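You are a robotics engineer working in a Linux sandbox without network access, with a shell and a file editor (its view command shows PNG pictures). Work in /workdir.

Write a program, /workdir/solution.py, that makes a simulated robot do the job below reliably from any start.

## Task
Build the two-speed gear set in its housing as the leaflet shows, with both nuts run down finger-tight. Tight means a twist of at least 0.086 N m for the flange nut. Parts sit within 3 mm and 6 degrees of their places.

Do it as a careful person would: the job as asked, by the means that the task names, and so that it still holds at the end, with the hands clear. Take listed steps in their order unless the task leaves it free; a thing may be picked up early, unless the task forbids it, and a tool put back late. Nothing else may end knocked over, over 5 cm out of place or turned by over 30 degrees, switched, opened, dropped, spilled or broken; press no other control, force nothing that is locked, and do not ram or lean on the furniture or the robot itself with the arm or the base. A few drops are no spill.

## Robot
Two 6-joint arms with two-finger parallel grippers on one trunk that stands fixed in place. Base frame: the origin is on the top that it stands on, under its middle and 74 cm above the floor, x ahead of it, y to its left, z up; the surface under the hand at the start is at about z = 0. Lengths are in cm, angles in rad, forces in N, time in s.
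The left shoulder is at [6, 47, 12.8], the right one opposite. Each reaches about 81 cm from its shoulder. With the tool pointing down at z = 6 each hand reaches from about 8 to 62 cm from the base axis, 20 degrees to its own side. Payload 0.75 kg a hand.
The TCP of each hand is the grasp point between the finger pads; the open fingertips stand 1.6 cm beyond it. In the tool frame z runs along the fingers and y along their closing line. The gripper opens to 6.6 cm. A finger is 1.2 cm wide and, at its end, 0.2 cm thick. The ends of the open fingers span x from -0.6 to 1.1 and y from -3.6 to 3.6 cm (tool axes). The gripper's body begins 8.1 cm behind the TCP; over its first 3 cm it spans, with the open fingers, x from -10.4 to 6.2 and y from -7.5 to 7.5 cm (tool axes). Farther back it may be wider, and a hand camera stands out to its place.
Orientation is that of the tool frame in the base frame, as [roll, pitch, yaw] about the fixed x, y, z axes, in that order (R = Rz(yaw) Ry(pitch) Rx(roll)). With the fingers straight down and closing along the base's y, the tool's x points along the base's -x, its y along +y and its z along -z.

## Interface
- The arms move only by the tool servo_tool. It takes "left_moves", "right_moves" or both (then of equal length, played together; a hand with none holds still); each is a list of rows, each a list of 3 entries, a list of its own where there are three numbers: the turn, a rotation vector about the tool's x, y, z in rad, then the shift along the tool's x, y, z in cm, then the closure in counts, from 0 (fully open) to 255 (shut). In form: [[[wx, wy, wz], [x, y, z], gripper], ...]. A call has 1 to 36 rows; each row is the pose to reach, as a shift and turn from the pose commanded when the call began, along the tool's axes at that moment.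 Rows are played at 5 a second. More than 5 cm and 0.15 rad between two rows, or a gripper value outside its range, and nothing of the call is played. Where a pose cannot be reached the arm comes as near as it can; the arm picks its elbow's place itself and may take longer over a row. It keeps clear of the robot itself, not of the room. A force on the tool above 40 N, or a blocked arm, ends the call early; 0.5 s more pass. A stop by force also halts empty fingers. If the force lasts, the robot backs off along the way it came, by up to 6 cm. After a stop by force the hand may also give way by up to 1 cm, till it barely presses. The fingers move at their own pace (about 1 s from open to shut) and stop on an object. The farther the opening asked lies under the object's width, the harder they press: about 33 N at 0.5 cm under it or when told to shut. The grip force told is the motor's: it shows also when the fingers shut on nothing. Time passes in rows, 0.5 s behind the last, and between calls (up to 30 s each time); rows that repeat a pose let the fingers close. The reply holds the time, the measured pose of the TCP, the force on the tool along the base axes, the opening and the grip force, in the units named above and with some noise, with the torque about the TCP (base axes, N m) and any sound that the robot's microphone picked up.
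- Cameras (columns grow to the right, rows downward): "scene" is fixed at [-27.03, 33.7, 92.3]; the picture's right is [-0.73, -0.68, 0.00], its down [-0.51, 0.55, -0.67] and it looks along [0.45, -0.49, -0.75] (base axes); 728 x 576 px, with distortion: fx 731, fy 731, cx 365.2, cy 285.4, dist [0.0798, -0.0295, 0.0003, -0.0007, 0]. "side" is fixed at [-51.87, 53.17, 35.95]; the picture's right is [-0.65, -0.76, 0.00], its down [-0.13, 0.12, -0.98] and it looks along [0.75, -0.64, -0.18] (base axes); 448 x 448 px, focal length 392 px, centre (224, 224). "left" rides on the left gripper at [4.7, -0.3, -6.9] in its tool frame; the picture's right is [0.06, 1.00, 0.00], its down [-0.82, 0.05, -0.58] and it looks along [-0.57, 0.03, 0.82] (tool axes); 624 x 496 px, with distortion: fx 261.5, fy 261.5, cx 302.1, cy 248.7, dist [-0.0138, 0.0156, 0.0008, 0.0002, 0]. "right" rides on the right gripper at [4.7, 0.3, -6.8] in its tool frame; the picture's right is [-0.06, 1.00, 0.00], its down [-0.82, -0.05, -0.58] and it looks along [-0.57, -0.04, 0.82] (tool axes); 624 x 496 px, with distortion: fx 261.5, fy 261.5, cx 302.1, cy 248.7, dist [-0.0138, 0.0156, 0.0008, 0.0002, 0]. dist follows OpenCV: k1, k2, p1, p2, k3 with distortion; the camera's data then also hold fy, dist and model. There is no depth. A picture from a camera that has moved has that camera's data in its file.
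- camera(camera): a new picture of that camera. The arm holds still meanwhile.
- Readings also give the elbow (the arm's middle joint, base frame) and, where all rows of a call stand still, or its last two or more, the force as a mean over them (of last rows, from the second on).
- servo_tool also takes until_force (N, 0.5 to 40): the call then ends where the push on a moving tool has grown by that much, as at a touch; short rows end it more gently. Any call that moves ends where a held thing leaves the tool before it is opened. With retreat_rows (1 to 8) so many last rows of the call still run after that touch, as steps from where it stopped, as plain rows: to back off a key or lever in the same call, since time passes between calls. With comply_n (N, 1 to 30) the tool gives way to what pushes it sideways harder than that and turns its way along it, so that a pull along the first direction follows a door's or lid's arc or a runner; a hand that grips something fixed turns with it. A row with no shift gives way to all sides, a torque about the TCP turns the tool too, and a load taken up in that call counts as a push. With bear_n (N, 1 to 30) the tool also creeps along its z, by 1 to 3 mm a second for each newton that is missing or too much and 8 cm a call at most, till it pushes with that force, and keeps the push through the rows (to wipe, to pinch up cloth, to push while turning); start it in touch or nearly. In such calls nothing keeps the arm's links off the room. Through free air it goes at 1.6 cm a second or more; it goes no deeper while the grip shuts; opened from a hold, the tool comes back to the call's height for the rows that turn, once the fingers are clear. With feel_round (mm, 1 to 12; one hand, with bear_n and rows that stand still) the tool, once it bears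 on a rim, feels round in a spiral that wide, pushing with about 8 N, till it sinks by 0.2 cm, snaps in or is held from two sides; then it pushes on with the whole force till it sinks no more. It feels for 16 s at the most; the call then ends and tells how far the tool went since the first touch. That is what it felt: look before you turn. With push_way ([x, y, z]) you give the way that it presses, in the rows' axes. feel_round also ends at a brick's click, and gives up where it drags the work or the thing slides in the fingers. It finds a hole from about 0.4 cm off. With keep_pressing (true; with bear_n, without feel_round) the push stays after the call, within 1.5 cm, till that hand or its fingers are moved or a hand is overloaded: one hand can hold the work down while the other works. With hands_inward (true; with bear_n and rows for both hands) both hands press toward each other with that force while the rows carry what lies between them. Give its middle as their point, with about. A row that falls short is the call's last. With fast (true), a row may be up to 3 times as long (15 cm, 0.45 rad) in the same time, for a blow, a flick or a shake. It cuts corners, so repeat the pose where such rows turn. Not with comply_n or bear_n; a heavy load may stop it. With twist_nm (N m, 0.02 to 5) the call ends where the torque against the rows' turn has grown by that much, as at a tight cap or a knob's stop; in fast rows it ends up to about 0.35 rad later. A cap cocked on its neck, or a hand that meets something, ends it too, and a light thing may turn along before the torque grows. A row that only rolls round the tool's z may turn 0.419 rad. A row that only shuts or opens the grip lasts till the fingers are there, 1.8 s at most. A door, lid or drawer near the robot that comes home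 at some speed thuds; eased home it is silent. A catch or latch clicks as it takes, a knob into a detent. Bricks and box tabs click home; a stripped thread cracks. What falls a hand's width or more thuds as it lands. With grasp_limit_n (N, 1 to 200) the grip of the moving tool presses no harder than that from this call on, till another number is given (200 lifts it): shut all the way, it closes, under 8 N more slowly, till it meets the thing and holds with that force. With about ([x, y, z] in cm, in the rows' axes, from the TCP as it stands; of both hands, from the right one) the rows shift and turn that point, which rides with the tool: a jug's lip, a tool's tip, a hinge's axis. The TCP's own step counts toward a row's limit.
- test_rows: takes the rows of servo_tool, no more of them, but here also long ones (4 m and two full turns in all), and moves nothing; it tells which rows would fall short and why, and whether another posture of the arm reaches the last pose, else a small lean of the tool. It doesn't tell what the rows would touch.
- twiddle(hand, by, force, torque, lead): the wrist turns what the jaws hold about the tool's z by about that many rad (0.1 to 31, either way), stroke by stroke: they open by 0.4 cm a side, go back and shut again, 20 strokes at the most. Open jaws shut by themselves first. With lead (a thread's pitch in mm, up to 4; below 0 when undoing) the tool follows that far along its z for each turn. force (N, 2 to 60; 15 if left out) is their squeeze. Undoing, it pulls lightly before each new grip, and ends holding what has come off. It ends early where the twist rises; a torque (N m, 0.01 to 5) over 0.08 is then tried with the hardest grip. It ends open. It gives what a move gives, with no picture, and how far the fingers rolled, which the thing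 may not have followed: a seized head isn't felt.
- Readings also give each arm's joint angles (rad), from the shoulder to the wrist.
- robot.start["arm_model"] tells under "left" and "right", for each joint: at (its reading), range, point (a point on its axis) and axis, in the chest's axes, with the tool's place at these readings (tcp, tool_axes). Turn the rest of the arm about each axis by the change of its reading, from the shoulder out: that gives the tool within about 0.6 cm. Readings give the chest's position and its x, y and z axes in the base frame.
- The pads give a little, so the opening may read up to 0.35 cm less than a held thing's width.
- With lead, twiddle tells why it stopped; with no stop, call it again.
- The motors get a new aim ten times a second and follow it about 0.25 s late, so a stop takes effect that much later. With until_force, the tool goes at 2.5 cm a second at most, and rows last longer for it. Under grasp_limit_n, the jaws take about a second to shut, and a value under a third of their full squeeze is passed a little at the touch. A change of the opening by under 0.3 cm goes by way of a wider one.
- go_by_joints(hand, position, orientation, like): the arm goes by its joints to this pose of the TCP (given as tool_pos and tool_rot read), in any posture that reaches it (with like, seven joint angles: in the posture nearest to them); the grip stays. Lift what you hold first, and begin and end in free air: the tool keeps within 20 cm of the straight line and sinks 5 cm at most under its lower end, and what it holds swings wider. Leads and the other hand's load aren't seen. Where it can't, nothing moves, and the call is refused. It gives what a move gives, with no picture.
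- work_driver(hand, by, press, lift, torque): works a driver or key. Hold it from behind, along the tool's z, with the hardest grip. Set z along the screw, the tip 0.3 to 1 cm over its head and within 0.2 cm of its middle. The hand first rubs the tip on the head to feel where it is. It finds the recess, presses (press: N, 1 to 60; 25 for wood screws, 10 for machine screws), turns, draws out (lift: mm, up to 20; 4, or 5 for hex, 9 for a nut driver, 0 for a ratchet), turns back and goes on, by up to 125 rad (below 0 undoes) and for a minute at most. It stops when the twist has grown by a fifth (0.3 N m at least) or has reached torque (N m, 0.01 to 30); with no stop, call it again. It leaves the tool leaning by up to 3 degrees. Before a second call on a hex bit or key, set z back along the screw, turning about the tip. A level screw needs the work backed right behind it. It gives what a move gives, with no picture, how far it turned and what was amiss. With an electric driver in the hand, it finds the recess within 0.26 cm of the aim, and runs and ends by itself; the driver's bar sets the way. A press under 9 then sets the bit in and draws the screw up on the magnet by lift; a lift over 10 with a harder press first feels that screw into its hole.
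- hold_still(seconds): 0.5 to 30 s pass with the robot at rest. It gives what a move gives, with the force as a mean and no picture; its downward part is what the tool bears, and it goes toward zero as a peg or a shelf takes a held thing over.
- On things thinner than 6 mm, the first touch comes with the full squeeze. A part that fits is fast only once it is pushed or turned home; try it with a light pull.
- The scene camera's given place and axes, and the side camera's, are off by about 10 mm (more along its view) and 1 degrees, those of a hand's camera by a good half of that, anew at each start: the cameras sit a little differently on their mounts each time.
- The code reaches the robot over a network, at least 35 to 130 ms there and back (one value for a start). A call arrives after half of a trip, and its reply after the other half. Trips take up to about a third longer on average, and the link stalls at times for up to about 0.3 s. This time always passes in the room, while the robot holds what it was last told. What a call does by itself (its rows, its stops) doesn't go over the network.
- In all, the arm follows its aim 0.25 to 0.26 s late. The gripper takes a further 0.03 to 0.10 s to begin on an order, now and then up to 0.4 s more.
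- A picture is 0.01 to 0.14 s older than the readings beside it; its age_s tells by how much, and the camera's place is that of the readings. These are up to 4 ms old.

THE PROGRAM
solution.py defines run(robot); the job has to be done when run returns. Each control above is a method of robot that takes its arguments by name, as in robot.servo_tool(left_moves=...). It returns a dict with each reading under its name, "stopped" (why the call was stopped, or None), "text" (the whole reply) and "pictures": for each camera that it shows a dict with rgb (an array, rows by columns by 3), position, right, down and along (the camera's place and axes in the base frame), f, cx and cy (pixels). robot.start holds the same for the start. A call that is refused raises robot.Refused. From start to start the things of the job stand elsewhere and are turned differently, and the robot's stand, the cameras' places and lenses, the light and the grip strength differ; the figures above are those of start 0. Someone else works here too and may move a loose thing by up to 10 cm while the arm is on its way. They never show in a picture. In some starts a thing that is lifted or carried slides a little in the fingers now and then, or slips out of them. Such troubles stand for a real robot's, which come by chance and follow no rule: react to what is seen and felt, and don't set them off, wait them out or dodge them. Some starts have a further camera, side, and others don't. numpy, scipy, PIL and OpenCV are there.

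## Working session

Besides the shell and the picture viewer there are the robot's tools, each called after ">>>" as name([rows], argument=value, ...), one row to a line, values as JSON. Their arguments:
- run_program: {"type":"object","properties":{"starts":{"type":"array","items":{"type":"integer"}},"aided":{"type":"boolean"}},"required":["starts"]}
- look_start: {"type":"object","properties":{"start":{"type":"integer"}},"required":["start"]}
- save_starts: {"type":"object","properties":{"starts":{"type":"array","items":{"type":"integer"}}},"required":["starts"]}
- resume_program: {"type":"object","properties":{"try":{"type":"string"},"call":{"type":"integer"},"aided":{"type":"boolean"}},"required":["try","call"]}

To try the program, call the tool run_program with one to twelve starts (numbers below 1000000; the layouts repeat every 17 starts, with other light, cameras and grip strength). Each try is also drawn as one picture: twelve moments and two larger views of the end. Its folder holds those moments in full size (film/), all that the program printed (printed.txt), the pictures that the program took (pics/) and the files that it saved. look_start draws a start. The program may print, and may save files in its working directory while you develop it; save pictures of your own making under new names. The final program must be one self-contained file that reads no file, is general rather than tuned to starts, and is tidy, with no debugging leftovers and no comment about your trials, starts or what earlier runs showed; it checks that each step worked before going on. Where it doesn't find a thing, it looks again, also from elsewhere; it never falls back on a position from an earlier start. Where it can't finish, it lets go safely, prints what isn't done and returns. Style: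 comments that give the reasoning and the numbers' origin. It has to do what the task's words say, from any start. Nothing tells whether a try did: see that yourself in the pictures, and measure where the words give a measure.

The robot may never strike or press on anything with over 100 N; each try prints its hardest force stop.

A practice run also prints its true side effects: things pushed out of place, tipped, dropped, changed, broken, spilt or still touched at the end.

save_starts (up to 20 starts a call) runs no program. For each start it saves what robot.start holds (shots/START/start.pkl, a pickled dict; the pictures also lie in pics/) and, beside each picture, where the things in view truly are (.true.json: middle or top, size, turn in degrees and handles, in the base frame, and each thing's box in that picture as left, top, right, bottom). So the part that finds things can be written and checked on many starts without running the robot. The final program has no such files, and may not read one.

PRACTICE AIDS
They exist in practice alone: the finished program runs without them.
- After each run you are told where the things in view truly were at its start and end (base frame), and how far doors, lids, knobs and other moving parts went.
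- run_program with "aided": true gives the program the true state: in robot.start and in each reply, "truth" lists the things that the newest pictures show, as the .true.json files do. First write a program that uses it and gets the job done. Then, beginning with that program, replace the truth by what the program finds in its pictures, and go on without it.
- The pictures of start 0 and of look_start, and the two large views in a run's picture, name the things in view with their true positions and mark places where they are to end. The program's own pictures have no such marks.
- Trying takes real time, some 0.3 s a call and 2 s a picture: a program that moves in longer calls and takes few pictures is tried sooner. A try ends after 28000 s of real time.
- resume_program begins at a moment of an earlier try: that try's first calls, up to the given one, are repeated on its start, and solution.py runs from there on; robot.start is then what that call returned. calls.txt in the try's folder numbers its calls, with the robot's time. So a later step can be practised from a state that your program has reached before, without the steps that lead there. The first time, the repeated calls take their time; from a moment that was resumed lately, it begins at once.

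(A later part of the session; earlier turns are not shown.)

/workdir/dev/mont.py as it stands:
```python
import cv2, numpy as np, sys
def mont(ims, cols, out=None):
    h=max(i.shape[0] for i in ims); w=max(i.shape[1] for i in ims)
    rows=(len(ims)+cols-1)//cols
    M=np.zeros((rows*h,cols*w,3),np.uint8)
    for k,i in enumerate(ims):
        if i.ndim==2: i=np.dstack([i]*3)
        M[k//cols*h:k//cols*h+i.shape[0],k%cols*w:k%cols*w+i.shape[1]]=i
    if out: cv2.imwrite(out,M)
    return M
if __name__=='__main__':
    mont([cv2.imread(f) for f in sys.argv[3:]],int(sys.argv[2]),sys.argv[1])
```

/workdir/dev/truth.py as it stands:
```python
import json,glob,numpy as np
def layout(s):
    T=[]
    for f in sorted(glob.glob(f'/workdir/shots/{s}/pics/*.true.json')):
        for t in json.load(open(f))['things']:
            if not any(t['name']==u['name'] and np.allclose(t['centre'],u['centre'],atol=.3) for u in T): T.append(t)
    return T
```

```bash
cd /workdir && cat src/e_arm.py
```

```text
# ---------------------------------------------------------------------------
# The arms
# ---------------------------------------------------------------------------

# From the task's text and robot.start["arm_model"]: waist, shoulder, elbow and a wrist of
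# three joints whose axes meet. The upper arm is cranked against the shoulder's zero.
SHOULDERS = {"left": np.array([6, 47, 12.8]), "right": np.array([6, -47, 12.8])}
UPPER_ARM, FOREARM, HAND, CRANK = 30.585, 30.0, 19.975, 0.19595
JOINT_AXES = Z, Y, Y, Z, Y, Z
DOWN = about(Y, PI)
# Joint ranges less a margin; elbow and wrist also keep away from their straight postures.
LOWEST = np.array([-2.9, -1.6, 0.55, -2.9, 0.3, -2.9])
HIGHEST = np.array([2.9, 1.15, 2.95, 2.9, 2.1, 2.9])
# A joint stops short of its aim by its friction (rad) and yields to gravity (rad per N m).
FRICTION = np.array([5, 10, 10, 3, 4, 8]) * 1e-3
YIELD = np.array([0, 2.4, 2.5, 2.5, 2.5, 0]) * 1e-3
# Play behind the motors, which no reading shows (rad).
PLAY = np.array([1, 1, 1.5, 3, 3, 4]) * 1e-3
# The end of a finger in the tool frame, from the task's text and the hand's own pictures.
FULL_OPEN, TIP_X, TIP_Z = 6.6, 0.2, 1.7


def links(side, joints):
    """The frames of the six joints and of the tool."""
    angles = joints + [0, CRANK, -CRANK, 0, 0, 0]
    frame, frames = shift(*SHOULDERS[side]), []
    for j, length in enumerate((0, UPPER_ARM, FOREARM, 0, 0, HAND)):
        frames.append(frame @ about(JOINT_AXES[j], angles[..., j]))
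        frame = frames[-1] @ shift(z=length)
    return frames + [frame]


def posture(side, tool):
    """Joint angles for a tool pose, elbow up; out of reach the elbow comes out straight."""
    wrist = tool[..., :3, 3] - HAND * tool[..., :3, 2] - SHOULDERS[side]
    span = np.clip(norm(wrist, axis=-1), 1, UPPER_ARM + FOREARM - 1e-6)
    waist = np.arctan2(wrist[..., 1], wrist[..., 0])
    shoulder = (np.arctan2(norm(wrist[..., :2], axis=-1), wrist[..., 2])
                - np.arccos((UPPER_ARM ** 2 + span ** 2 - FOREARM ** 2) / (2 * UPPER_ARM * span)))
    elbow = np.arccos((span ** 2 - UPPER_ARM ** 2 - FOREARM ** 2) / (2 * UPPER_ARM * FOREARM))
    rest = about(Y, -shoulder - elbow) @ about(Z, -waist) @ tool
    return np.stack([waist, shoulder - CRANK, elbow + CRANK,
                     np.arctan2(rest[..., 1, 2], rest[..., 0, 2]),
                     np.arccos(np.clip(rest[..., 2, 2], -1, 1)),
                     np.arctan2(rest[..., 2, 1], -rest[..., 2, 0])], -1)


def gravity(side, joints):
    """Torque of the arm's weight on each joint (N m), for rough masses of its three limbs."""
    frames = links(side, joints)
    torques = np.zeros(np.shape(joints))
    for k, kg, middle in (1, 0.93, [-1.2, 0, 20.7]), (2, 0.85, [0, 0, 18.2]), (5, 0.9, [-0.8, 0, 10]):
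        for j in range(k + 1):
            lever = (frames[k] @ [*middle, 1])[..., :3] - frames[j][..., :3, 3]
            twist = np.cross(lever, -0.0981 * kg * UP)
            torques[..., j] += (twist * frames[j][..., :3, JOINT_AXES[j]]).sum(-1)
    return torques


def finger_edges():
    """The outline of the open fingers as their own camera sees it."""
    s = Shape()
    for side in (-1, 1):
        y = side * FULL_OPEN / 2
        s.line([-0.157, y, TIP_Z], [0.834, y, TIP_Z], 10)
        s.line([-0.157, y, TIP_Z], [-1.243, y + side * 0.306, TIP_Z - 3], 20)
        s.line([0.834, y + side * 0.182, TIP_Z], [1.236, y + side * 1.062, TIP_Z - 2], 20)
    return s


def finger_corners(opening, side, backs):
    """The corners of a finger's cross-sections, so far back from its tip."""
    return np.array([(x, side * (opening / 2 + y), TIP_Z - back) for back in backs
                     for x in (-0.16 - 0.36 * back, 0.83 + 0.2 * back + 0.25 * max(back - 1.5, 0))
                     for y in (0.1 * back, 0.18 + 0.44 * back - 0.15 * max(back - 3, 0))])


def hand_points(opening):
    """Points on the hand's surface: fingers, body, camera and the camera's bracket."""
    sections = np.vstack([finger_corners(opening, side, np.arange(0, 7.1, 0.7))
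                          for side in (-1, 1)]).reshape(-1, 2, 2, 3)
    points = [np.linspace(sections[:, 0], sections[:, 1], 4).reshape(-1, 3)]
    for x0, x1, y, z in (-2.5, 2.5, 7.5, -7.3), (3, 6.5, 1.5, -6.3), (-10.5, -4, 2.5, -9.3):
        points.append(list(itertools.product(np.linspace(x0, x1, 4), np.linspace(-y, y, int(y) + 2),
                                             (z, z - 4))))
    return np.vstack(points)


class Arm:
    """One arm. It is told true poses and makes up for what its readings get wrong."""

    # Expected size of the joints' zero errors, their bending per N m, and the camera's seat.
    TRIM_SPREAD = np.r_[[0.04] * 6, 1e-6, 0.002, 0.002, 0.01, 0.01, 0.01, [0.5] * 3, [0.01] * 3]

    def __init__(self, robot, side):
        self.robot, self.side = robot, side
        self.trim = np.zeros(18)
        self.sightings = []
        self.slack = np.eye(4)
        self.drag = np.zeros(6)
        self.opening = FULL_OPEN
        self.read(robot.hold_still(seconds=0.5))
        self.aim = self.joints + self.lag(self.joints)
        view = View(robot.camera(camera=side)["pictures"][side])
        self.told_mount = inv(links(side, self.joints)[-1]) @ view.pose
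        self.fingers = self.view = self.table_tint = None
        self.held = self.hold = None

    def read(self, reply):
        tool = shift(*reply[self.side + "_tool_pos"])
        tool[:3, :3] = Rotation.from_euler("xyz", reply[self.side + "_tool_rot"]).as_matrix()
        self.joints = posture(self.side, tool)
        self.width = reply[self.side + "_grip_width"]

    def true_tool(self, joints, trim):
        bent = joints + trim[..., :6] + trim[..., 6:12] * gravity(self.side, joints)
        return links(self.side, bent)[-1]

    @property
    def tool(self):
        return self.true_tool(self.joints, self.trim) @ self.slack

    @property
    def mount(self):
        return self.told_mount @ step(self.trim[12:])

    def joints_for(self, tool):
        """The readings at which the tool is truly at that pose."""
        joints = posture(self.side, tool @ inv(self.slack)) - self.trim[:6]
        return joints - self.trim[6:12] * gravity(self.side, joints)

    def margin(self, tool):
        """How far (rad) the joints stay inside their ranges at that pose."""
        joints = self.joints_for(tool)
        return np.minimum(joints - LOWEST, HIGHEST - joints).min(-1)

    def leaned(self, tool, pivot):
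        """That pose, its fingers raised away from the shoulder if it is out of reach."""
        outward = pivot - SHOULDERS[self.side]
        facing = shift(*pivot) @ about(Z, np.arctan2(outward[1], outward[0]))
        poses = facing @ about(Y, -np.arange(0, 1.0, 0.03)) @ inv(facing) @ tool
        return poses[np.argmax(self.joints_for(poses)[:, 2] > LOWEST[2])]

    def spread(self, pose, play=PLAY):
        """Covariance that loose joints give the apparent pose of a thing at rest."""
        frames = links(self.side, self.joints)
        moves = np.array([restate(inv(frames[j]) @ pose)[:, 3 + JOINT_AXES[j]] * play[j]
                          for j in range(6)])
        return moves.T @ moves + doubt(0.02, 0.02, 0.001, 0.001)

    def lag(self, joints):
        return FRICTION * self.drag - YIELD * gravity(self.side, joints)

    def play(self, aims, **options):
        """Send joint aims as rows, and tell whether they were all played."""
        closure = round(255 * np.clip(1 - self.opening / FULL_OPEN, 0, 1))
        while aims:
            poses = links(self.side, np.array([self.aim] + aims[:36]))[-1]
            shifts, turns = norm(between(poses[:-1], poses[1:]).reshape(-1, 2, 3), axis=2).T
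            # A call stays under half a turn, where a rotation vector would jump.
            count = max(np.searchsorted(np.cumsum(turns), 3.0), 1)
            rows = [[move[3:].tolist(), move[:3].tolist(), closure]
                    for move in between(poses[0], poses[1:count + 1])]
            reply = self.robot.servo_tool(**{self.side + "_moves": rows}, **options,
                                          fast=bool(shifts.max() > 4.9 or turns.max() > 0.148))
            self.read(reply)
            self.aim, aims = aims[count - 1].copy(), aims[count:]
            if reply["stopped"] or "out of reach" in reply["text"]:
                self.aim = self.joints + self.lag(self.joints)
                return False
        return True

    def line(self, start, end, pace):
        """Poses on the straight way, eased at both ends; pace is the longest row in cm."""
        # The hand must spin the way that its last joint allows, not the shortest way.
        change = posture(self.side, end) - posture(self.side, start)
        spin = change[5] - change[0]
        move = between(start, end @ about(Z, -spin))
        rows = max(norm(move[:3]) / pace, (norm(move[3:]) + abs(spin)) * 20 / pace)
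        count = np.arange(1, int(rows + min(rows, 1)) + 3)
        lengths = np.minimum(np.minimum(count, count[::-1]), 3)
        return [start @ step(move * part) @ about(Z, spin * part)
                for part in np.cumsum(lengths) / lengths.sum()]

    def move(self, *poses, pace=5.0, **how):
        return self.follow([pose for start, end in zip((self.tool,) + poses, poses)
                            for pose in self.line(start, end, pace)], **how)

    def follow(self, way, touching=False, rest=0):
        """One row to each pose, every joint aimed ahead by its friction and its sag."""
        aims, last = [], self.joints
        for joints in self.joints_for(np.array(way)):
            self.drag = np.clip(self.drag + (joints - last) / 0.0007, -1, 1)
            aims.append(joints + self.lag(joints))
            last = joints
        played = self.play(aims + aims[-1:] * rest)
        if not touching:
            # Rows are relative to an aim that cannot be read; in free air the lag betrays it.
            self.aim += 0.7 * (self.joints + self.lag(self.joints) - self.aim)
        return played

    def grip(self, opening):
        self.opening = opening
        self.play([self.aim])

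    def look(self, things=()):
        view = View(self.robot.camera(camera=self.side)["pictures"][self.side], things)
        self.joints = posture(self.side, view.pose @ inv(self.told_mount))
        self.slack = np.eye(4)
        view.pose = self.tool @ self.mount
        if self.fingers is None and self.width > FULL_OPEN - 0.05:
            self.find_fingers(view)
        for side, backs in itertools.product((-1, 1), ((0, 1.5), (1.5, 3), (3, 7))):
            view.cover(carry(self.tool, finger_corners(self.width, side, backs)))
        return view

    def find_fingers(self, view):
        """The fingertips in the picture tell how the camera sits on the hand."""
        to_tool = restate(inv(self.mount))
        spread = to_tool @ np.diag(self.TRIM_SPREAD[12:] ** 2) @ to_tool.T
        fit = view.hunt(finger_edges(), self.tool, spread, 16, 40)
        if fit.share > 0.8:
            self.fingers = inv(view.pose) @ fit.pose, fit.weight
            self.trim[12:] = between(self.told_mount, inv(fit.pose) @ view.pose)
            view.pose = self.tool @ self.mount

    def note(self, view, fit):
        """Keep a sighting of the housing for the calibration."""
        weight = inv(self.spread(fit.pose) + inv(fit.weight + 1e-3 * np.eye(6)))
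        self.sightings.append((self.joints, inv(view.pose) @ fit.pose, np.linalg.cholesky(weight)))

    def misfit(self, trim, housing):
        """Weighted disagreement of the sightings with a trim and a housing pose."""
        errors = [trim / self.TRIM_SPREAD]
        mount = self.told_mount @ step(trim[12:])
        if self.fingers:
            seen, weight = self.fingers
            weight = inv(inv(weight + 1e-3 * np.eye(6)) + doubt(0.02, 0.05, 0.02, 0.003, TIP_Z))
            errors.append(between(seen, inv(mount)) @ np.linalg.cholesky(weight))
        if self.sightings:
            joints, seen, roots = map(np.array, zip(*self.sightings))
            off = between(seen, inv(self.true_tool(joints, trim) @ mount) @ housing)
            off = np.einsum("ni,nij->nj", off, roots)
            errors.append((off / (1 + (off ** 2).sum(1, keepdims=True) / 30) ** 0.25).ravel())
        return np.concatenate(errors)
```

```bash
cd /workdir && cat src/f_bench.py
```

```text
# ---------------------------------------------------------------------------
# The bench: where things are, and how a hand gets about between them
# ---------------------------------------------------------------------------

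ON_TABLE = {PLATE: 1, RACK: 1, FORK: 1, LARGE_DRIVE: 1, LARGE_DRIVEN: 1, SMALL_DRIVE: 1,
            SMALL_DRIVEN: 1, BEARING: 4, SLEEVE: 1, COLLAR: 1, NUT: 2}
# As far as the two hands reach.
TABLE = np.array(list(itertools.product(range(2, 63, 4), range(-54, 55, 4), [1.0])))


def hand_pose(point, heading, pitch=0.0):
    """The tool at a point, its camera looking along heading, its fingers raised by pitch."""
    return shift(*point) @ about(Z, heading) @ about(Y, -pitch) @ DOWN


def ground_tint(view, shape, pose, gap):
    """The colour of the ground just outside a shape."""
    corners = np.vstack([slab.outline for slab in shape.slabs]).astype(np.float32)
    points, ways = along(cv2.convexHull(corners)[:, 0], 60)
    points = np.insert(points + gap * ways[:, ::-1] * [1, -1], 2, 0, 1)
    return view.tint(carry(pose, points[~shape.hides(points, (inv(pose) @ view.pose)[:3, 3])]))


def colour_of(view, shape, pose):
    """A part's colour, judged against the table round it so that the light cancels."""
    light, red, blue = (view.tint(carry(pose, shape.patch), (shape, pose))
                        - ground_tint(view, shape, pose, 1.2))
    if max(red, -blue) > 0.22:
        return "red" if red > -blue else "bronze"
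    # Black and grey parts stay bluish even where they glare.
    return "bright" if light - 3 * blue > -0.35 else "dark"


class Bench:
    def __init__(self, robot):
        self.robot = robot
        self.arms = [Arm(robot, side) for side in SHOULDERS]
        self.housing = Thing(HOUSING, np.eye(4))
        self.posts = [Thing(POST, np.eye(4))] + [Thing(ARM_FOOT, shift(*at[:2]))
                                                 for at in SHOULDERS.values()]
        self.loose, self.built = [], []

    @property
    def things(self):
        return [self.housing] + self.built + self.loose

    # -- getting about --

    def room(self, points, but=None):
        """The least distance of each set of points from everything known."""
        nearest = np.full(points.shape[:-2], 5.0)
        for thing in self.things + self.posts:
            reach = norm(points[..., :2] - thing.pose[:2, 3], axis=-1).min()
            if thing is not but and reach < thing.shape.radius + 5:
                nearest = np.minimum(nearest, thing.distance(points).min(-1))
        return nearest

    def travel(self, arm, goal, rest=1):
        """Up, across and down, high enough for the hand and its load to pass everything."""
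        for other in self.arms:
            if other is not arm and abs(other.tool[1, 3]) < 40:
                self.fly(other, self.parking(other))
        self.fly(arm, goal, rest)

    def parking(self, arm):
        x, y, _ = SHOULDERS[arm.side]
        return hand_pose((x + 22, 0.92 * y, 18), 0.0)

    def fly(self, arm, goal, rest=0):
        arm.slack = np.eye(4)
        points, pivot = hand_points(max(arm.width, arm.opening)), [0, 0, TIP_Z]
        if arm.held:
            load = [np.insert(slab.outline[::2], 2, 0, 1) for slab in arm.held.shape.slabs]
            points, pivot = np.vstack([points, carry(arm.hold, np.vstack(load))]), arm.hold[:3, 3]
        start = arm.tool
        # Round the camera post, the way leads through the middle of the arm's own side.
        halfway = arm.line(start, goal, 5.0)
        aside = halfway[len(halfway) // 2].copy()
        aside[:2, 3] = 26, SHOULDERS[arm.side][1] / 2
        ways = []
        for stops, height in itertools.product(([start, goal], [start, aside, goal]), range(4, 20, 2)):
            tops = [shift(z=max(height - carry(pose, pivot)[2], 0)) @ pose for pose in stops]
            tops = [arm.leaned(pose, carry(pose, pivot)) for pose in tops]
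            across = [pose for a, b in zip(tops, tops[1:]) for pose in arm.line(a, b, 1.5)]
            ways.append((self.room(carry(np.array(across), points)).min(), tops))
            if ways[-1][0] > 1.4:
                break
        room, tops = max(ways, key=lambda way: way[0])
        dbg("fly", arm.side, goal[:3, 3], "room", room, "z", tops[0][2, 3], len(tops))
        stops = [a for a, b in zip(tops + [goal], [start] + tops) if not np.allclose(a, b)]
        if stops and not arm.move(*stops, rest=rest):
            raise Trouble(f"the {arm.side} arm was stopped on its way")

    def viewpoint(self, arm, point, distance, spin=0.0, lean=0.0, pitch=0.0):
        """A pose from which the point shows beyond the fingertips, 7 degrees off the tool's z."""
        outward = point - SHOULDERS[arm.side]
        pose = (shift(*point) @ about(Z, np.arctan2(outward[1], outward[0])) @ about(Y, -lean)
                @ hand_pose((0, 0, 0), spin, pitch)
                @ shift(0.13 * distance - arm.mount[0, 3], 0, -distance - arm.mount[2, 3]))
        return arm.leaned(pose, point)

    # -- the housing, and the arms' errors measured against it --

    def spot_housing(self):
        view = View(self.robot.camera(camera="scene")["pictures"]["scene"])
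        places = Plan(view, (30, 0), 36, HOUSING.face, 0.25).find(HOUSING, 3)
        fits = [view.fit(HOUSING, pose @ about(Z, yaw), doubt(1, 1, 0.02, 0.05), (6, 4, 3, 2, 1.5))
                for _, pose in places for yaw in (0, PI)]
        best = max(fits, key=lambda fit: fit.share)
        self.housing.pose = shift(*best.pose[:2, 3]) @ about(Z, yaw_of(best.pose))

    def solve(self, arms, housing_doubt=1e-4):
        """Fit the arms' trims, and the housing's place, to all sightings."""
        def housing(v):
            return self.housing.pose @ step([v[0], v[1], 0, 0, 0, v[2] / 50])

        def errors(v):
            trims = zip(arms, v[3:].reshape(len(arms), -1))
            return np.concatenate([arm.misfit(trim, housing(v)) for arm, trim in trims]
                                  + [v[:3] / housing_doubt])

        now = np.concatenate([np.zeros(3)] + [arm.trim for arm in arms])
        best = least_squares(errors, now, method="lm", ftol=1e-4).x
        self.housing.pose = housing(best)
        for arm, trim in zip(arms, best[3:].reshape(len(arms), -1)):
            arm.trim = trim

    def calibrate(self):
        """Each hand looks at the housing in five postures; the pictures serve the search too."""
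        for arm in self.arms:
            arm.move(self.parking(arm))
        self.spot_housing()
        taken = []
        for arm in self.arms:
            for way in (30, 0, 0.5), (25, 1.3, 0.1, 0.3), (23, 2.5, 0.3), (22, 0.3), (25, -1.3, 0.1, 0.3):
                self.travel(arm, self.viewpoint(arm, carry(self.housing.pose, DECK * UP), *way), 2)
                view = arm.look([self.housing])
                taken.append((arm, arm.joints, view))
                spread = arm.spread(self.housing.pose, np.full(6, 0.025)) + doubt(1, 1, 0.01, 0.02)
                view.things = []
                fit = view.hunt(HOUSING, self.housing.pose, spread / (1 + len(arm.sightings)) ** 2, 40, 40)
                if fit.share > 0.7:
                    arm.note(view, fit)
                    self.solve(self.arms, 1.5)
        for arm, joints, view in taken:
            view.pose, view.things = arm.true_tool(joints, arm.trim) @ arm.mount, self.things
            arm.view = view
        for arm in self.arms:
            arm.table_tint = np.nanmedian([ground_tint(view, HOUSING, self.housing.pose, 2.5)
                                           for own, _, view in taken if own is arm], 0)
        for arm, _, view in taken:
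            self.scan(arm, view)

    def sight(self, arm, learn=False):
        """A picture near the housing; the housing in it tells where the hand truly is."""
        view = arm.look(self.things)
        fingers_only = view.free.copy()
        if arm.held:
            for slab in arm.held.shape.slabs:
                corners = [np.insert(slab.outline, 2, z, 1) for z in (slab.low[2], slab.high[2])]
                view.cover(carry(arm.tool @ arm.hold, np.vstack(corners)))
        fit = view.fit(HOUSING, self.housing.pose, arm.spread(self.housing.pose))
        if fit.share < 0.6:
            fit = view.hunt(HOUSING, self.housing.pose, 9 * arm.spread(self.housing.pose), 4, 16)
        view.free = fingers_only
        dbg("  sight", fit.share, fit.count, between(arm.tool, self.housing.pose @ inv(fit.pose) @ arm.tool) * [10, 10, 10, 1e3, 1e3, 1e3])
        if fit.share >= 0.6:
            if learn:
                arm.note(view, fit)
                self.solve([arm])
            view.pose = self.housing.pose @ inv(fit.pose) @ view.pose
            arm.slack = inv(arm.tool) @ view.pose @ inv(arm.mount)
        return view

    # -- finding parts --

    def missing(self):
        known = [thing.shape for thing in self.things + [arm.held for arm in self.arms] if thing]
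        return [shape for shape, count in ON_TABLE.items() if known.count(shape) < count]

    def candidates(self, arm, view, shape, plan):
        """Places in a plan that have the shape's edges and colour, and bare table all round."""
        def looks_right(pose):
            _, red, blue = ground_tint(view, shape, pose, 0.1 + 0.15 * shape.radius) - arm.table_tint
            return (abs(red + blue) < 0.06 and abs(red - blue) < 0.16
                    and colour_of(view, shape, pose) == shape.colour)

        for merit, pose in plan.find(shape, 8 if shape.radius < 3 else 2):
            if merit > 0.25 and norm(view.pose[:3, 3] - pose[:3, 3]) < 45 and looks_right(pose):
                fit = view.fit(shape, pose, doubt(0.5, 0.2, 0.01, 0.2), (4, 3, 2, 1.5))
                whole = len(shape.edges((inv(fit.pose) @ view.pose)[:3, 3])[0])
                least = 0.62 if 1.7 < shape.radius < 3 else 0.72
                if fit.count > 0.6 * whole and fit.share > least and looks_right(fit.pose):
                    yield fit

    def scan(self, arm, view):
        """Enter the missing things that a picture shows on the table."""
        ray = view.pose[:3, :3] @ [0, -0.35, 1]
        middle, plans = view.pose[:3, 3] - ray * view.pose[2, 3] / ray[2], {}
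        for shape in self.missing():
            key = shape.face, 0.125 if shape.radius < 3 else 0.25
            if key not in plans:
                plans[key] = Plan(view, middle, 25, *key)
            for fit in self.candidates(arm, view, shape, plans[key]):
                if shape in self.missing() and self.room(fit.pose[None, :3, 3]) > 0.5:
                    dbg("found", shape.name, fit.pose[:3, 3], fit.share)
                    self.loose.append(Thing(shape, fit.pose))

    def search(self, shapes, near=(28, 0), spread=60):
        """Look over the table, first round the likeliest place, till the shapes are found."""
        likely = np.exp(-norm(TABLE[:, :2] - near, axis=1) / spread)
        lookouts = []
        for arm, x, y, heading in itertools.product(self.arms, (16, 27, 38), (0.3, 0.6, 0.9),
                                                    (0, -1.5, 1.5, 3.1)):
            pose = hand_pose((x, y * SHOULDERS[arm.side][1], 23), heading, 0.25)
            if arm.margin(pose) > 0 and self.room(carry(pose, hand_points(FULL_OPEN))) > 2:
                arm.view.pose = pose @ arm.mount
                covered = norm(TABLE - arm.view.pose[:3, 3], axis=1) < 42
                for corner in itertools.product((-2, 2), (-2, 2), [0]):
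                    covered &= arm.view.shows(TABLE + corner)
                lookouts.append((arm, pose, covered))

        def worth(lookout):
            arm, pose, covered = lookout
            return likely @ covered / (4 + abs(arm.joints_for(pose) - arm.joints).max())

        for _ in range(24):
            if not set(shapes) & set(self.missing()):
                return
            lookouts.sort(key=worth)
            arm, pose, covered = lookouts.pop()
            likely[covered] *= 0.15
            arm.opening = FULL_OPEN
            self.travel(arm, pose)
            self.scan(arm, arm.look(self.things))
        names = [shape.name for shape in self.missing() if shape in shapes]
        if names:
            raise Trouble("not found: " + ", ".join(names))
```

```bash
cd /workdir && cat src/g_job.py; cat dev/hook.py; cat dev/lib.py; cat build.py; cat lg
```

```text
# ---------------------------------------------------------------------------
# The job
# ---------------------------------------------------------------------------

# at: the axis in the housing; gates: the heights at which the part's foot must find its way
# into or onto something; seat: the height at which its foot ends.
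Step = namedtuple("Step", "shape at gates seat")
SHAFT_TOP, BODY_TOP = 10.5, 8.35
LEAFLET = [
    Step(BEARING, INPUT, [DECK], 2.2),
    Step(BEARING, OUTPUT, [DECK], 2.2),
    Step(INPUT_SHAFT, INPUT, [3.2], 2.3),
    Step(OUTPUT_SHAFT, OUTPUT, [3.2], 2.3),
    Step(SMALL_DRIVE, INPUT, [SHAFT_TOP, BODY_TOP], 3.6),
    Step(LARGE_DRIVEN, OUTPUT, [SHAFT_TOP, BODY_TOP, 4.8], 3.6),
    Step(SLEEVE, INPUT, [SHAFT_TOP, BODY_TOP], 5.0),
    Step(COLLAR, OUTPUT, [SHAFT_TOP, BODY_TOP], 5.0),
    Step(FORK, RAIL_AT, [BOSS_TOP], BOSS_TOP),
    Step(RAIL, RAIL_AT, [8.15, BOSS_TOP], 3.7),
    Step(LARGE_DRIVE, INPUT, [SHAFT_TOP, BODY_TOP], 7.0),
    Step(SMALL_DRIVEN, OUTPUT, [SHAFT_TOP, BODY_TOP], 7.0),
    Step(PLATE, (0, 0), [STUD_TOP], PILLAR_TOP),
    Step(BEARING, INPUT, [SHAFT_TOP], 9.38),
    Step(BEARING, OUTPUT, [SHAFT_TOP], 9.38),
    Step(NUT, STUDS[0], [STUD_TOP], 9.78),
    Step(NUT, STUDS[1], [STUD_TOP], 9.78),
]

# grasp: the tool in the part's frame; goal: the part's pose at the end.
Move = namedtuple("Move", "cost arm thing grasp goal")


def grasps(shape, pitch):
    """The tool in the part's frame, for each heading."""
    height = shape.grip_height + 0.3 * abs(pitch)
    return hand_pose((0, 0, height), shape.headings, pitch) @ shift(-TIP_X, 0, -TIP_Z)


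class Job(Bench):
    def strain(self, arm, tools, thing, opening):
        """How ill each tool pose suits the arm; 100 or more where it cannot be."""
        joints = arm.joints_for(tools)
        margin = np.minimum(arm.margin(tools), arm.margin(shift(z=1.5) @ tools))
        cost = 100.0 * (margin < 0) + 3 * np.maximum(0.3 - margin, 0) + 0.04 * joints[:, 5] ** 2
        within = margin >= 0
        if within.any():
            points = carry(tools[within], hand_points(opening))
            room = self.room(points, thing)
            # The leaflet leans back somewhere behind the parts, so the hand may not overhang them.
            behind = max(tools[0, 0, 3] + 3.5, 44) + 0.6 * points[..., 2] - points[..., 0]
            cost[within] += (100 * (room < 0.05) + 0.4 / np.maximum(room, 0.05)
                             + 0.5 * np.maximum(1 - behind.min(1), 0))
        return cost

    def best_move(self, thing, goal, top, arms=None, any_yaw=False):
        """The arm and the grasp that best suit both the part's place and its goal."""
        shape, moves = thing.shape, []
        count = len(shape.headings)
        turns = np.arange(count) - np.arange(count)[:, None]
        wrong_yaw = 0 if any_yaw else 1000 * (turns * shape.fold % count != 0)
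        pitches = [0] if shape is NUT else [0, 0.15, -0.15, 0.3, -0.3, 0.45, -0.45, 0.6]
        for pitch, arm in itertools.product(pitches, arms or self.arms):
            slant = 2 * abs(pitch) + 4 * pitch ** 2
            if any(move.cost < slant + 0.2 for move in moves):
                break
            grips = grasps(shape, pitch)
            pick = self.strain(arm, thing.pose @ grips, thing, min(shape.width + 1.6, FULL_OPEN))
            place = self.strain(arm, goal @ grips, thing, shape.width + 0.5)
            place += 100 * (arm.margin(shift(z=top + 0.5 - goal[2, 3]) @ goal @ grips) < 0)
            cost = pick[:, None] + place + wrong_yaw + slant
            i, j = np.unravel_index(cost.argmin(), cost.shape)
            moves.append(Move(cost[i, j], arm, thing, grips[i],
                              goal @ about(Z, turns[i, j] * 2 * PI / count)))
        return min(moves, key=lambda move: move.cost)

    def sort_rack(self):
        """Tell which of the rack's three holes holds which shaft, and which the rail."""
        rack = next(thing for thing in self.loose if thing.shape is RACK)
        arm = self.arms[int(rack.pose[1, 3] < 0)]
        heading = wrap(yaw_of(rack.pose), PI)
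        point = carry(rack.pose, 4 * UP)
        arm.opening = FULL_OPEN
        self.travel(arm, arm.leaned(hand_pose(point, heading, 0.45) @ shift(-2, 0, -13), point))
        view = arm.look(self.things)
        rack.pose = view.hunt(RACK, rack.pose, doubt(0.5, 0.2, 0.01, 0.03), 3, 16).pose
        holes = [rack.pose @ shift(y=y) for y in (-5, 0, 5)]
        holes.sort(key=lambda hole: view.tint(carry(hole, np.outer(np.linspace(3, 7, 20), UP)))[0])
        holes[1:] = sorted(holes[1:], key=lambda hole: view.fit(
            RAIL, hole @ shift(z=0.4), doubt(0.03, 0.03, 0.01, 0.01)).share - view.fit(
            OUTPUT_SHAFT, hole @ shift(z=0.9), doubt(0.03, 0.03, 0.01, 0.01)).share)
        self.racked = {}
        for shape, hole, foot in zip((INPUT_SHAFT, OUTPUT_SHAFT, RAIL), holes, (0.9, 0.9, 0.4)):
            self.loose.append(Thing(shape, hole @ shift(z=foot)))
            self.racked[self.loose[-1]] = rack

    def examine(self, arm, thing, reach):
        """Measure a loose part from close by, and tell whether it is still there."""
        view = arm.look(self.things)
        shape = thing.shape
        if thing in self.racked:
            rack = self.racked[thing]
            fit = view.hunt(RACK, rack.pose, doubt(0.2, 0.1, 0.005, 0.01), 2, 10)
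            if fit.share > 0.6:
                for other in list(self.racked) + [rack]:
                    other.pose = fit.pose @ inv(rack.pose) @ other.pose
            fits = [view.fit(shape, thing.pose, doubt(0.03, 0.03, 0.005, 0.001, 0.5), (3, 2, 1.5))]
        elif reach:
            view.things.remove(thing)
            plan = Plan(view, thing.pose[:3, 3], reach + shape.radius, shape.face, 0.125)
            fits = [fit for fit in self.candidates(arm, view, shape, plan)
                    if self.room(fit.pose[None, :3, 3], thing) > 0.5]
        else:
            fits = [view.hunt(shape, thing.pose, doubt(0.3, 0.08, 0.005, 0.03), 1, 12)]
        dbg("  examine", [(round(float(fit.share), 2), fit.count, between(thing.pose, fit.pose)) for fit in fits])
        if not fits:
            return False
        fit = min(fits, key=lambda fit: apart(fit.pose, thing.pose))
        if fit.share < 0.45:
            return False
        # Of the poses that look alike, keep the one nearest to the old, for the grasp's sake.
        change = yaw_of(fit.pose) - yaw_of(thing.pose)
        thing.pose = fit.pose @ about(Z, (wrap(change, 2 * PI / shape.fold) if shape.fold else 0) - change)
        return True

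    def pick(self, move):
        arm, thing, shape = move.arm, move.thing, move.thing.shape
        planned = thing.pose
        arm.opening = FULL_OPEN
        above = shift(z=4 + 0.5 * shape.radius) @ planned @ move.grasp @ shift(-1)
        self.travel(arm, arm.leaned(above, planned[:3, 3]))
        if not self.examine(arm, thing, 6):
            self.loose.remove(thing)
            raise Trouble(f"the {shape.name} is not where it was seen")
        if apart(thing.pose, planned) > 1.5:
            raise Trouble(f"the {shape.name} has moved")
        arm.opening = min(shape.width + 1.6, FULL_OPEN)
        tool = thing.pose @ move.grasp
        arm.move(shift(z=shape.height - shape.grip_height + 0.8) @ tool, tool, pace=2.5, rest=1)
        if not self.examine(arm, thing, 0):
            raise Trouble(f"the {shape.name} is not between the fingers")
        for _ in range(3):
            off = between(arm.tool, thing.pose @ move.grasp)
            dbg("  grasp off", off * [10, 10, 10, 1e3, 1e3, 1e3])
            if (abs(off[:3]) < [0.12, 0.12, 0.1]).all():
                break
            arm.move(thing.pose @ move.grasp)
        arm.hold = inv(arm.tool) @ thing.pose
        arm.grip(0)
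        dbg("  gripped", arm.width, between(inv(move.grasp), arm.hold) * [10, 10, 10, 1e3, 1e3, 1e3])
        if not -0.4 < arm.width - shape.width < 0.3:
            arm.grip(min(shape.width + 1.6, FULL_OPEN))
            raise Trouble(f"the fingers missed the {shape.name}")
        arm.hold[1, 3] -= carry(arm.hold, shape.grip_height * UP)[1]
        self.loose.remove(thing)
        arm.held = thing
        if self.racked.pop(thing, None):
            arm.move(shift(z=2.2) @ arm.tool, pace=0.5)

    def watch(self, arm, spread, learn=False):
        """Measure the hand against the housing, and the held part against the hand."""
        view = self.sight(arm, learn)
        shape = arm.held.shape
        fit = view.hunt(shape, arm.tool @ arm.hold, doubt(*spread, shape.grip_height), 6, 8)
        dbg("  held", fit.share, fit.count, between(arm.tool @ arm.hold, fit.pose) * [10, 10, 10, 1e3, 1e3, 1e3], arm.width)
        if fit.share > 0.4:
            arm.hold = inv(arm.tool) @ fit.pose

    def bring(self, arm, pose, **how):
        """Move the held part to a pose; gives what is left of the way, in that pose's axes."""
        arm.move(pose @ inv(arm.hold), **how)
        off = between(pose, arm.tool @ arm.hold)
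        dbg("  bring", pose[2, 3], off * [10, 10, 10, 1e3, 1e3, 1e3], arm.width)
        return off

    def line_up(self, arm, pose):
        for _ in range(4):
            for _ in range(3):
                if norm(self.bring(arm, pose, pace=1.0, rest=1)[:2]) < 0.06:
                    break
            self.watch(arm, (0.03, 0.02, 0.01, 0.01))
            off = between(pose, arm.tool @ arm.hold)
            dbg("  lined", off * [10, 10, 10, 1e3, 1e3, 1e3])
            if norm(off[:2]) < 0.08:
                break

    def insert(self, move, task):
        arm, shape, goal = move.arm, move.thing.shape, move.goal

        def at(height):
            return shift(z=height - task.seat) @ goal

        hover = at(task.gates[0] + 1.2)
        self.travel(arm, arm.leaned(hover @ inv(arm.hold), hover[:3, 3]))
        self.watch(arm, (0.1, 0.05, 0.04, 0.05), learn=True)
        self.line_up(arm, at(task.gates[0] + 0.25))
        for depth in [gate - 0.5 for gate in task.gates if gate - 0.5 > task.seat] + [task.seat - 0.3]:
            off = self.bring(arm, at(depth), pace=0.4, touching=True)
            if off[2] + min(depth - task.seat, 0) > 0.25:
                self.watch(arm, (0.1, 0.05, 0.04, 0.05))
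                raise Trouble(f"the {shape.name} does not go in")
        self.watch(arm, (0.1, 0.05, 0.04, 0.05))
        arm.grip(shape.width + 0.6)
        arm.held, move.thing.pose = None, goal
        self.built.append(move.thing)
        arm.move(shift(z=shape.height - shape.grip_height + 2.5) @ arm.tool, pace=1.5, rest=1)
        view = self.sight(arm)
        fit = view.hunt(shape, goal, doubt(0.03, 0.2, 0.02, 0.05), 3, 6)
        dbg("  seated", fit.share, fit.count, between(goal, fit.pose) * [10, 10, 10, 1e3, 1e3, 1e3])
        dbg("  TRUTH", truth_near(goal))

    def do(self, task):
        goal = self.housing.pose @ shift(*task.at, task.seat)
        for _ in range(4):
            self.search([task.shape])
            move = min((self.best_move(thing, goal, task.gates[0], any_yaw=task.shape is INPUT_SHAFT) for thing in self.loose
                        if thing.shape is task.shape), key=lambda move: move.cost)
            dbg("STEP", task.shape.name, move.arm.side, move.cost, "pitch", tilt_of(move.grasp @ DOWN), "place", np.degrees(yaw_of(move.goal @ move.grasp @ DOWN)))
            try:
                self.pick(move)
                break
            except Trouble as trouble:
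                dbg("TROUBLE", trouble)
        self.insert(move, task)


def run(robot):
    job = Job(robot)
    job.calibrate()
    job.search(ON_TABLE)
    job.sort_rack()
    for k, task in enumerate(LEAFLET[:4]):
        save(job, k)
        job.do(task)
    save(job, 4)
# ---- development hooks (not part of the final file) ----
import pickle as _pk, time as _time, traceback as _tb, sys as _sys, io as _io, os as _os, glob as _glob
np.set_printoptions(precision=2,suppress=True,linewidth=190)
_SH={k:v for k,v in list(globals().items()) if isinstance(v,Shape)}
_CL={k:v for k,v in list(globals().items()) if isinstance(v,type) and v.__module__==Shape.__module__}
_NM={id(v):k for k,v in {**_SH,**_CL}.items()}
class _P(_pk.Pickler):
    def persistent_id(s,o): return 'robot' if isinstance(o,_Log) else 'view' if isinstance(o,View) else _NM.get(id(o))
class _U(_pk.Unpickler):
    def persistent_load(s,k): return _L if k=='robot' else None if k=='view' else globals()[k]
_L=None
def _stack(): 
    f=_sys._getframe(2); o=[]
    while f and f.f_code.co_name not in('run',):
        if not f.f_code.co_name.startswith(('_','<')): o.append(f.f_code.co_name)
        f=f.f_back
    return o[::-1]
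def _rec(kind,**k):
    if _L: _pk.dump(dict(k,kind=kind,call=_L.n,t=_L.t,stack=_stack()),_L.f); _L.f.flush()
def dbg(*a):
    if _L: print('[%d %.0fs]'%(_L.n,_L.t),*[round(float(x),3) if isinstance(x,(float,np.floating)) else x for x in a],file=_L.txt,flush=True)
class _Log:
    def __init__(s,robot):
        s.r=robot; s.start=robot.start; s.Refused=robot.Refused; s.f=open('rec.pkl','wb'); s.txt=open('dbg.txt','w'); s.n=0; s.t=0; s.truth=None; _os.makedirs('im',exist_ok=True)
    def __getattr__(s,n):
        def _f(**k):
            r=getattr(s.r,n)(**k); s.n+=1; s.t=r.get('time_s',s.t); q=dict(r); q['pictures']={}
            if r.get('truth'): s.truth=r['truth']
            for c,p in r.get('pictures',{}).items():
                p['id']='%d_%s'%(s.n,c); cv2.imwrite('im/%s.png'%p['id'],p['rgb'][...,::-1]); q['pictures'][c]=dict(p,rgb=None)
            _rec('call',name=n,args=k,reply=q)
            if n!='camera':
                x=[l for l in r['text'].split('\n') if l.strip() and not l.startswith(('left_','right_','chest','time_s')) and 'joints allow' not in l]
                if r['stopped'] or x: dbg('   >>',n,r['stopped'],x)
            return r
        return _f
def _wrap(cls,name,after):
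    f=getattr(cls,name)
    def _g(s,*a,**k):
        r=f(s,*a,**k); after(s,r,*a,**k); return r
    setattr(cls,name,_g)
def _v(s,r,p,things=()): s.id=p.get('id'); s.covers=[]
_wrap(View,'__init__',_v)
_wrap(View,'cover',lambda s,r,c,margin=4: s.covers.append((carry(inv(s.pose),c),margin)))
def _fit(s,r,shape,pose,spread,reaches=(5,3,2,1.5),expected=None,**k):
    _rec('fit',view=s.id,cam=s.pose,shape=_NM.get(id(shape)),pose=pose,spread=spread,reaches=reaches,expected=expected,fit=tuple(r),things=[(_NM.get(id(t.shape)),t.pose) for t in s.things],covers=list(s.covers))
_wrap(View,'fit',_fit)
def _look(s,v,*a,**k): _rec('look',view=v.id,cam=v.pose,side=s.side,joints=s.joints,tool=s.tool,covers=list(v.covers),width=s.width)
_wrap(Arm,'look',_look)
def _play(s,r,aims,**k): _rec('play',side=s.side,aim=aims[-1],n=len(aims),joints=s.joints,drag=s.drag,tool=s.tool,ok=r)
_wrap(Arm,'play',_play)
def save(o,name='end'):
    with open('state_%s.pkl'%name,'wb') as f: _P(f).dump(o)
    dbg('STATE',name)
def load(run,name):
    with open(_glob.glob('/workdir/runs/%s*/state_%s.pkl'%(run,name))[0],'rb') as f: return _U(f).load()
_run=run
def run(robot):
    global _L
    _L=_Log(robot); t=_time.time()
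    try: (globals().get('dev_run') or _run)(_L)
    except Exception: _tb.print_exc(file=_sys.stdout); dbg(_tb.format_exc())
    print('calls',_L.n,'sim',_L.t,'real',round(_time.time()-t),'cpu',round(_time.process_time()))
def truth_near(goal,r=1.5):
    return ['%s %s z%s tilt%s yaw%s'%(t['name'],t['centre'][:2],t['foot_top_z'],t['tilt'],t['yaw']) for t in (_L.truth or []) if norm(np.array(t['centre'][:2])-goal[:2,3])<r]
import glob,os,sys,pickle,json,time
for _f in sorted(glob.glob('/workdir/src/*.py')): exec(compile(open(_f).read(),_f,'exec'))
from mont import mont
np.set_printoptions(precision=3,suppress=True,linewidth=190)
NAMES={id(v):k for k,v in list(globals().items()) if isinstance(v,Shape)}
_vi=View.__init__
def _init(s,p,things=()):
    _vi(s,p,things); s.rgb=p['rgb']
View.__init__=_init
def start(s): return pickle.load(open(f'/workdir/shots/{s}/start.pkl','rb'))
def draw(v,items,k=2,crop=None,text=None,gamma=1,mask=True,at=None):
    im=cv2.LUT(np.ascontiguousarray(v.rgb[...,::-1]),(255*(np.arange(256)/255)**gamma).astype('u1'))
    if mask: im[cv2.morphologyEx(v.free,cv2.MORPH_GRADIENT,np.ones((2,2),'u1'))>0]=(255,120,0)
    im=cv2.resize(im,None,fx=k,fy=k,interpolation=cv2.INTER_CUBIC)
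    for (shape,M),col in zip(items,itertools.cycle([(0,255,0),(0,0,255),(255,0,255),(0,255,255)])):
        P,W=v.edges(shape,M)
        for p in v.pixels(carry(M,P)): cv2.circle(im,tuple(np.rint(((p+.5)*k-.5)*16).astype(int)),14,col,-1,cv2.LINE_AA,4)
    if crop:
        s,M=items[0]; c=v.pixels(carry(M,s.points.mean(0)))*k if at is None else np.array(at)*k
        im=cv2.getRectSubPix(im,(crop,crop) if np.isscalar(crop) else crop,tuple(np.clip(np.rint(c),0,[im.shape[1]-2,im.shape[0]-2])+.5))
    if text: cv2.putText(im,text,(3,14),0,.45,(0,0,0),3); cv2.putText(im,text,(3,14),0,.45,(255,255,255),1)
    return im
exec(open('/workdir/dev/hook.py').read()); np.set_printoptions(precision=3,suppress=True,linewidth=190)
class Run:
    def __init__(s,name):
        s.dir=(glob.glob(f'/workdir/runs/{name}') or glob.glob(f'/workdir/runs/{name}*'))[0]; s.name=os.path.basename(s.dir); s.E=[]; f=open(s.dir+'/rec.pkl','rb')
        while True:
            try: s.E.append(pickle.load(f))
            except Exception: break
        s.pics={p['id']:p for e in s.of('call') for p in e['reply']['pictures'].values()}
    def of(s,kind): return [e for e in s.E if e['kind']==kind]
    def view(s,e):
        v=View(dict(s.pics[e['view']],rgb=cv2.imread(f"{s.dir}/im/{e['view']}.png")[...,::-1]),[Thing(globals()[n],p) for n,p in e.get('things',()) if n]); v.pose=e['cam']
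        for c,m in e['covers']: v.cover(carry(v.pose,c),m)
        return v
    def state(s,name='end'):
        with open(f'{s.dir}/state_{name}.pkl','rb') as f: return _U(f).load()
def runs(pat): return [Run(os.path.basename(d)) for d in sorted(glob.glob(f'/workdir/runs/{pat}*')) if os.path.exists(d+'/rec.pkl')]
from truth import layout
TN={'ball bearing':'BEARING','input shaft':'INPUT_SHAFT','output shaft':'OUTPUT_SHAFT','small drive gear':'SMALL_DRIVE','large driven gear':'LARGE_DRIVEN','large drive gear':'LARGE_DRIVE','small driven gear':'SMALL_DRIVEN','grooved shift collar':'COLLAR','spacer sleeve':'SLEEVE','shift fork':'FORK','bearing plate':'PLATE','flange nut':'NUT','shift rail':'RAIL'}
def truepose(t):
    n=TN[t['name']]; M=shift(*t['centre'][:2],t['foot_top_z'][0])@about(Z,np.radians(t['yaw']))
    return n,M@{'FORK':shift(2.3),'PLATE':shift(0,1.15)}.get(n,np.eye(4))
def truelayout(R):
    T=[truepose(t) for t in layout(int(R.name.split('start')[1])%17)]
    return T+[('RACK',shift(*M[:2,3])) for n,M in T if n=='OUTPUT_SHAFT']
def calviews(R,b):
    for e in R.of('look'):
        a=[a for a in b.arms if a.side==e['side']][0]; tool=a.true_tool(e['joints'],a.trim)
        v=R.view(dict(e,cam=tool@a.mount,covers=[])); v.things=[b.housing]
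        for side,backs in itertools.product((-1,1),((0,1.5),(1.5,3),(3,7))): v.cover(carry(tool,finger_corners(e['width'],side,backs)))
        yield v
import sys,glob,re
src=''.join(open(f).read() for f in sorted(glob.glob('/workdir/src/*.py')))
if 'final' in sys.argv:
    src=''.join(l for l in src.splitlines(True) if not re.match(r'\s*(dbg|save)\(',l))
    src=src.rstrip()+'\n'
else:
    src+='\n'+open('/workdir/dev/hook.py').read()+''.join(open(f).read() for f in sys.argv[1:])
compile(src,'solution.py','exec'); open('/workdir/solution.py','w').write(src)
#!/bin/bash
cat /workdir/runs/$1*/dbg.txt | tr -s ' ' | sed 's/\[ /[/g; s/ \]/]/g' | cut -c1-${W:-200}
```

```bash
cd /workdir && ./lg 011_start15 | tail -45; ls runs; ls runs/011_start15*/ runs/011_start15*/im; cat runs/011_start15*/printed.txt | tail -20; ls start0/pics; cat dev/truth.py dev/mont.py
```

```text
[42 88s] fly left [28. 43.24 18.] room 5.0 z 22.827 2
[44 93s] fly right [27. -28.2 23.] room 5.0 z 18.135 2
[46 96s] fly right [27. -42.3 23.] room 5.0 z 22.831 2
[48 98s] fly left [27. 42.3 23.] room 5.0 z 17.836 2
[50 101s] fly left [38. 14.1 23.] room 5.0 z 23.027 2
[52 104s] fly left [16. 14.1 23.] room 5.0 z 23.473 2
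[54 107s] found small drive gear [29.51 31.22 -0.1] 0.669
[54 107s] fly left [37.69 22.6 16.88] room 5.0 z 23.06 2
[56 109s] STATE 0
[56 109s] STEP ball bearing left 102.73 pitch 0.45 place -14.77
[56 109s] fly left [28.2 42.32 6.24] room 3.793 z 17.014 2
[58 114s] examine [(0.9, 156, array([-0.13, 0.01, -0.17, 0. , -0. , 0.58]))]
[60 116s] examine [(0.67, 156, array([0.06, -0.06, 0.1 , 0. , 0. , 0.01]))]
[60 116s] grasp off [-0.08 -1.64 -1.21 -5.93 -2.88 1.1]
[61 117s] grasp off [0.44 0.27 1.4 0.31 1.84 6.87]
[62 118s] grasp off [-0.04 -0.7 -1.41 2.3 2.86 -1.21]
[64 120s] gripped 3.06 [-0.87 0.59 0.35 1.53 -1.86 3.79]
[64 120s] fly left [32.5 1.96 5.76] room 3.002 z 15.942 2
[66 126s] sight 0.84 269 [0.18 0.63 -1.34 3.4 2.43 -2.63]
[66 126s] held 0.735 136 [-0.65 0.25 0.56 25.77 -26.98 32.85] 3.06
[67 128s] bring 2.85 [0.12 -0.55 0.34 -6.61 -0.7 -11.66] 3.06
[68 128s] sight 0.813 214 [-0.3 0.66 -0.94 3. 1.63 -1.59]
[68 128s] held 0.73 137 [-0. 0. 0.03 1.34 -1.23 1.35] 3.06
[68 128s] lined [0.74 -0.46 0.49 -6.06 -1.43 -9.]
[69 129s] bring 2.85 [-0.42 0.39 -3.85 4.44 5.55 9.67] 3.06
[70 129s] sight 0.789 199 [-0.28 0.28 -1.25 3.49 1.78 -1.01]
[70 129s] held 0.715 137 [0. 0.01 -0.02 0.81 -0.4 1.33] 3.06
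[70 129s] lined [-0.14 0.19 -4.14 5.34 5.75 10.21]
[71 131s] bring 1.9 [-0.14 0.19 6.14 -4.63 -6.94 -1.18] 3.06
[72 131s] sight 0.818 192 [-0.49 0.47 -0.88 2.69 1.26 -1.1]
[72 131s] held 0.756 135 [0.08 0.11 0.04 12.51 -9.67 38.8] 3.06
[72 131s] Traceback (most recent call last):
 File "solution.py", line 1425, in run
 try: (globals().get('dev_run') or _run)(_L)
 ~~~~~~~~~~~~~~~~~~~~~~~~~~~~~~~~~~^^^^
 File "solution.py", line 1362, in run
 job.do(task)
 ~~~~~~^^^^^^
 File "solution.py", line 1352, in do
 self.insert(move, task)
 ~~~~~~~~~~~^^^^^^^^^^^^
 File "solution.py", line 1329, in insert
 raise Trouble(f"the {shape.name} does not go in")
<run_path>.Trouble: the ball bearing does not go in

002_start0
003_start1
004_start22
004_start5
005_start6
006_start6
007_start6
008_start5
009_start0
009_start1
010_start12
010_start13
010_start14
010_start2
010_start4
010_start8
011_start15
011_start9
runs/011_start15/:
calls.txt
dbg.txt
film
film.png
im
pics
printed.txt
rec.pkl
solution.py
state_0.pkl

runs/011_start15/im:
11_left.png
13_left.png
15_left.png
17_left.png
20_right.png
22_right.png
24_right.png
26_right.png
28_right.png
2_left.png
30_right.png
33_left.png
35_left.png
38_right.png
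42_left.png
46_right.png
48_right.png
4_right.png
50_left.png
52_left.png
54_left.png
56_left.png
58_left.png
60_left.png
66_left.png
68_left.png
70_left.png
72_left.png
7_scene.png
9_left.png
Traceback (most recent call last):
  File "solution.py", line 1425, in run
    try: (globals().get('dev_run') or _run)(_L)
         ~~~~~~~~~~~~~~~~~~~~~~~~~~~~~~~~~~^^^^
  File "solution.py", line 1362, in run
    job.do(task)
    ~~~~~~^^^^^^
  File "solution.py", line 1352, in do
    self.insert(move, task)
    ~~~~~~~~~~~^^^^^^^^^^^^
  File "solution.py", line 1329, in insert
    raise Trouble(f"the {shape.name} does not go in")
<run_path>.Trouble: the ball bearing does not go in
calls 72 sim 130.8 real 199 cpu 34
000_left.json
000_left.png
000_right.json
000_right.png
000_scene.json
000_scene.png
000_side.json
000_side.png
import json,glob,numpy as np
def layout(s):
    T=[]
    for f in sorted(glob.glob(f'/workdir/shots/{s}/pics/*.true.json')):
        for t in json.load(open(f))['things']:
            if not any(t['name']==u['name'] and np.allclose(t['centre'],u['centre'],atol=.3) for u in T): T.append(t)
    return T
import cv2, numpy as np, sys
def mont(ims, cols, out=None):
    h=max(i.shape[0] for i in ims); w=max(i.shape[1] for i in ims)
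    rows=(len(ims)+cols-1)//cols
    M=np.zeros((rows*h,cols*w,3),np.uint8)
    for k,i in enumerate(ims):
        if i.ndim==2: i=np.dstack([i]*3)
        M[k//cols*h:k//cols*h+i.shape[0],k%cols*w:k%cols*w+i.shape[1]]=i
    if out: cv2.imwrite(out,M)
    return M
if __name__=='__main__':
    mont([cv2.imread(f) for f in sys.argv[3:]],int(sys.argv[2]),sys.argv[1])
```

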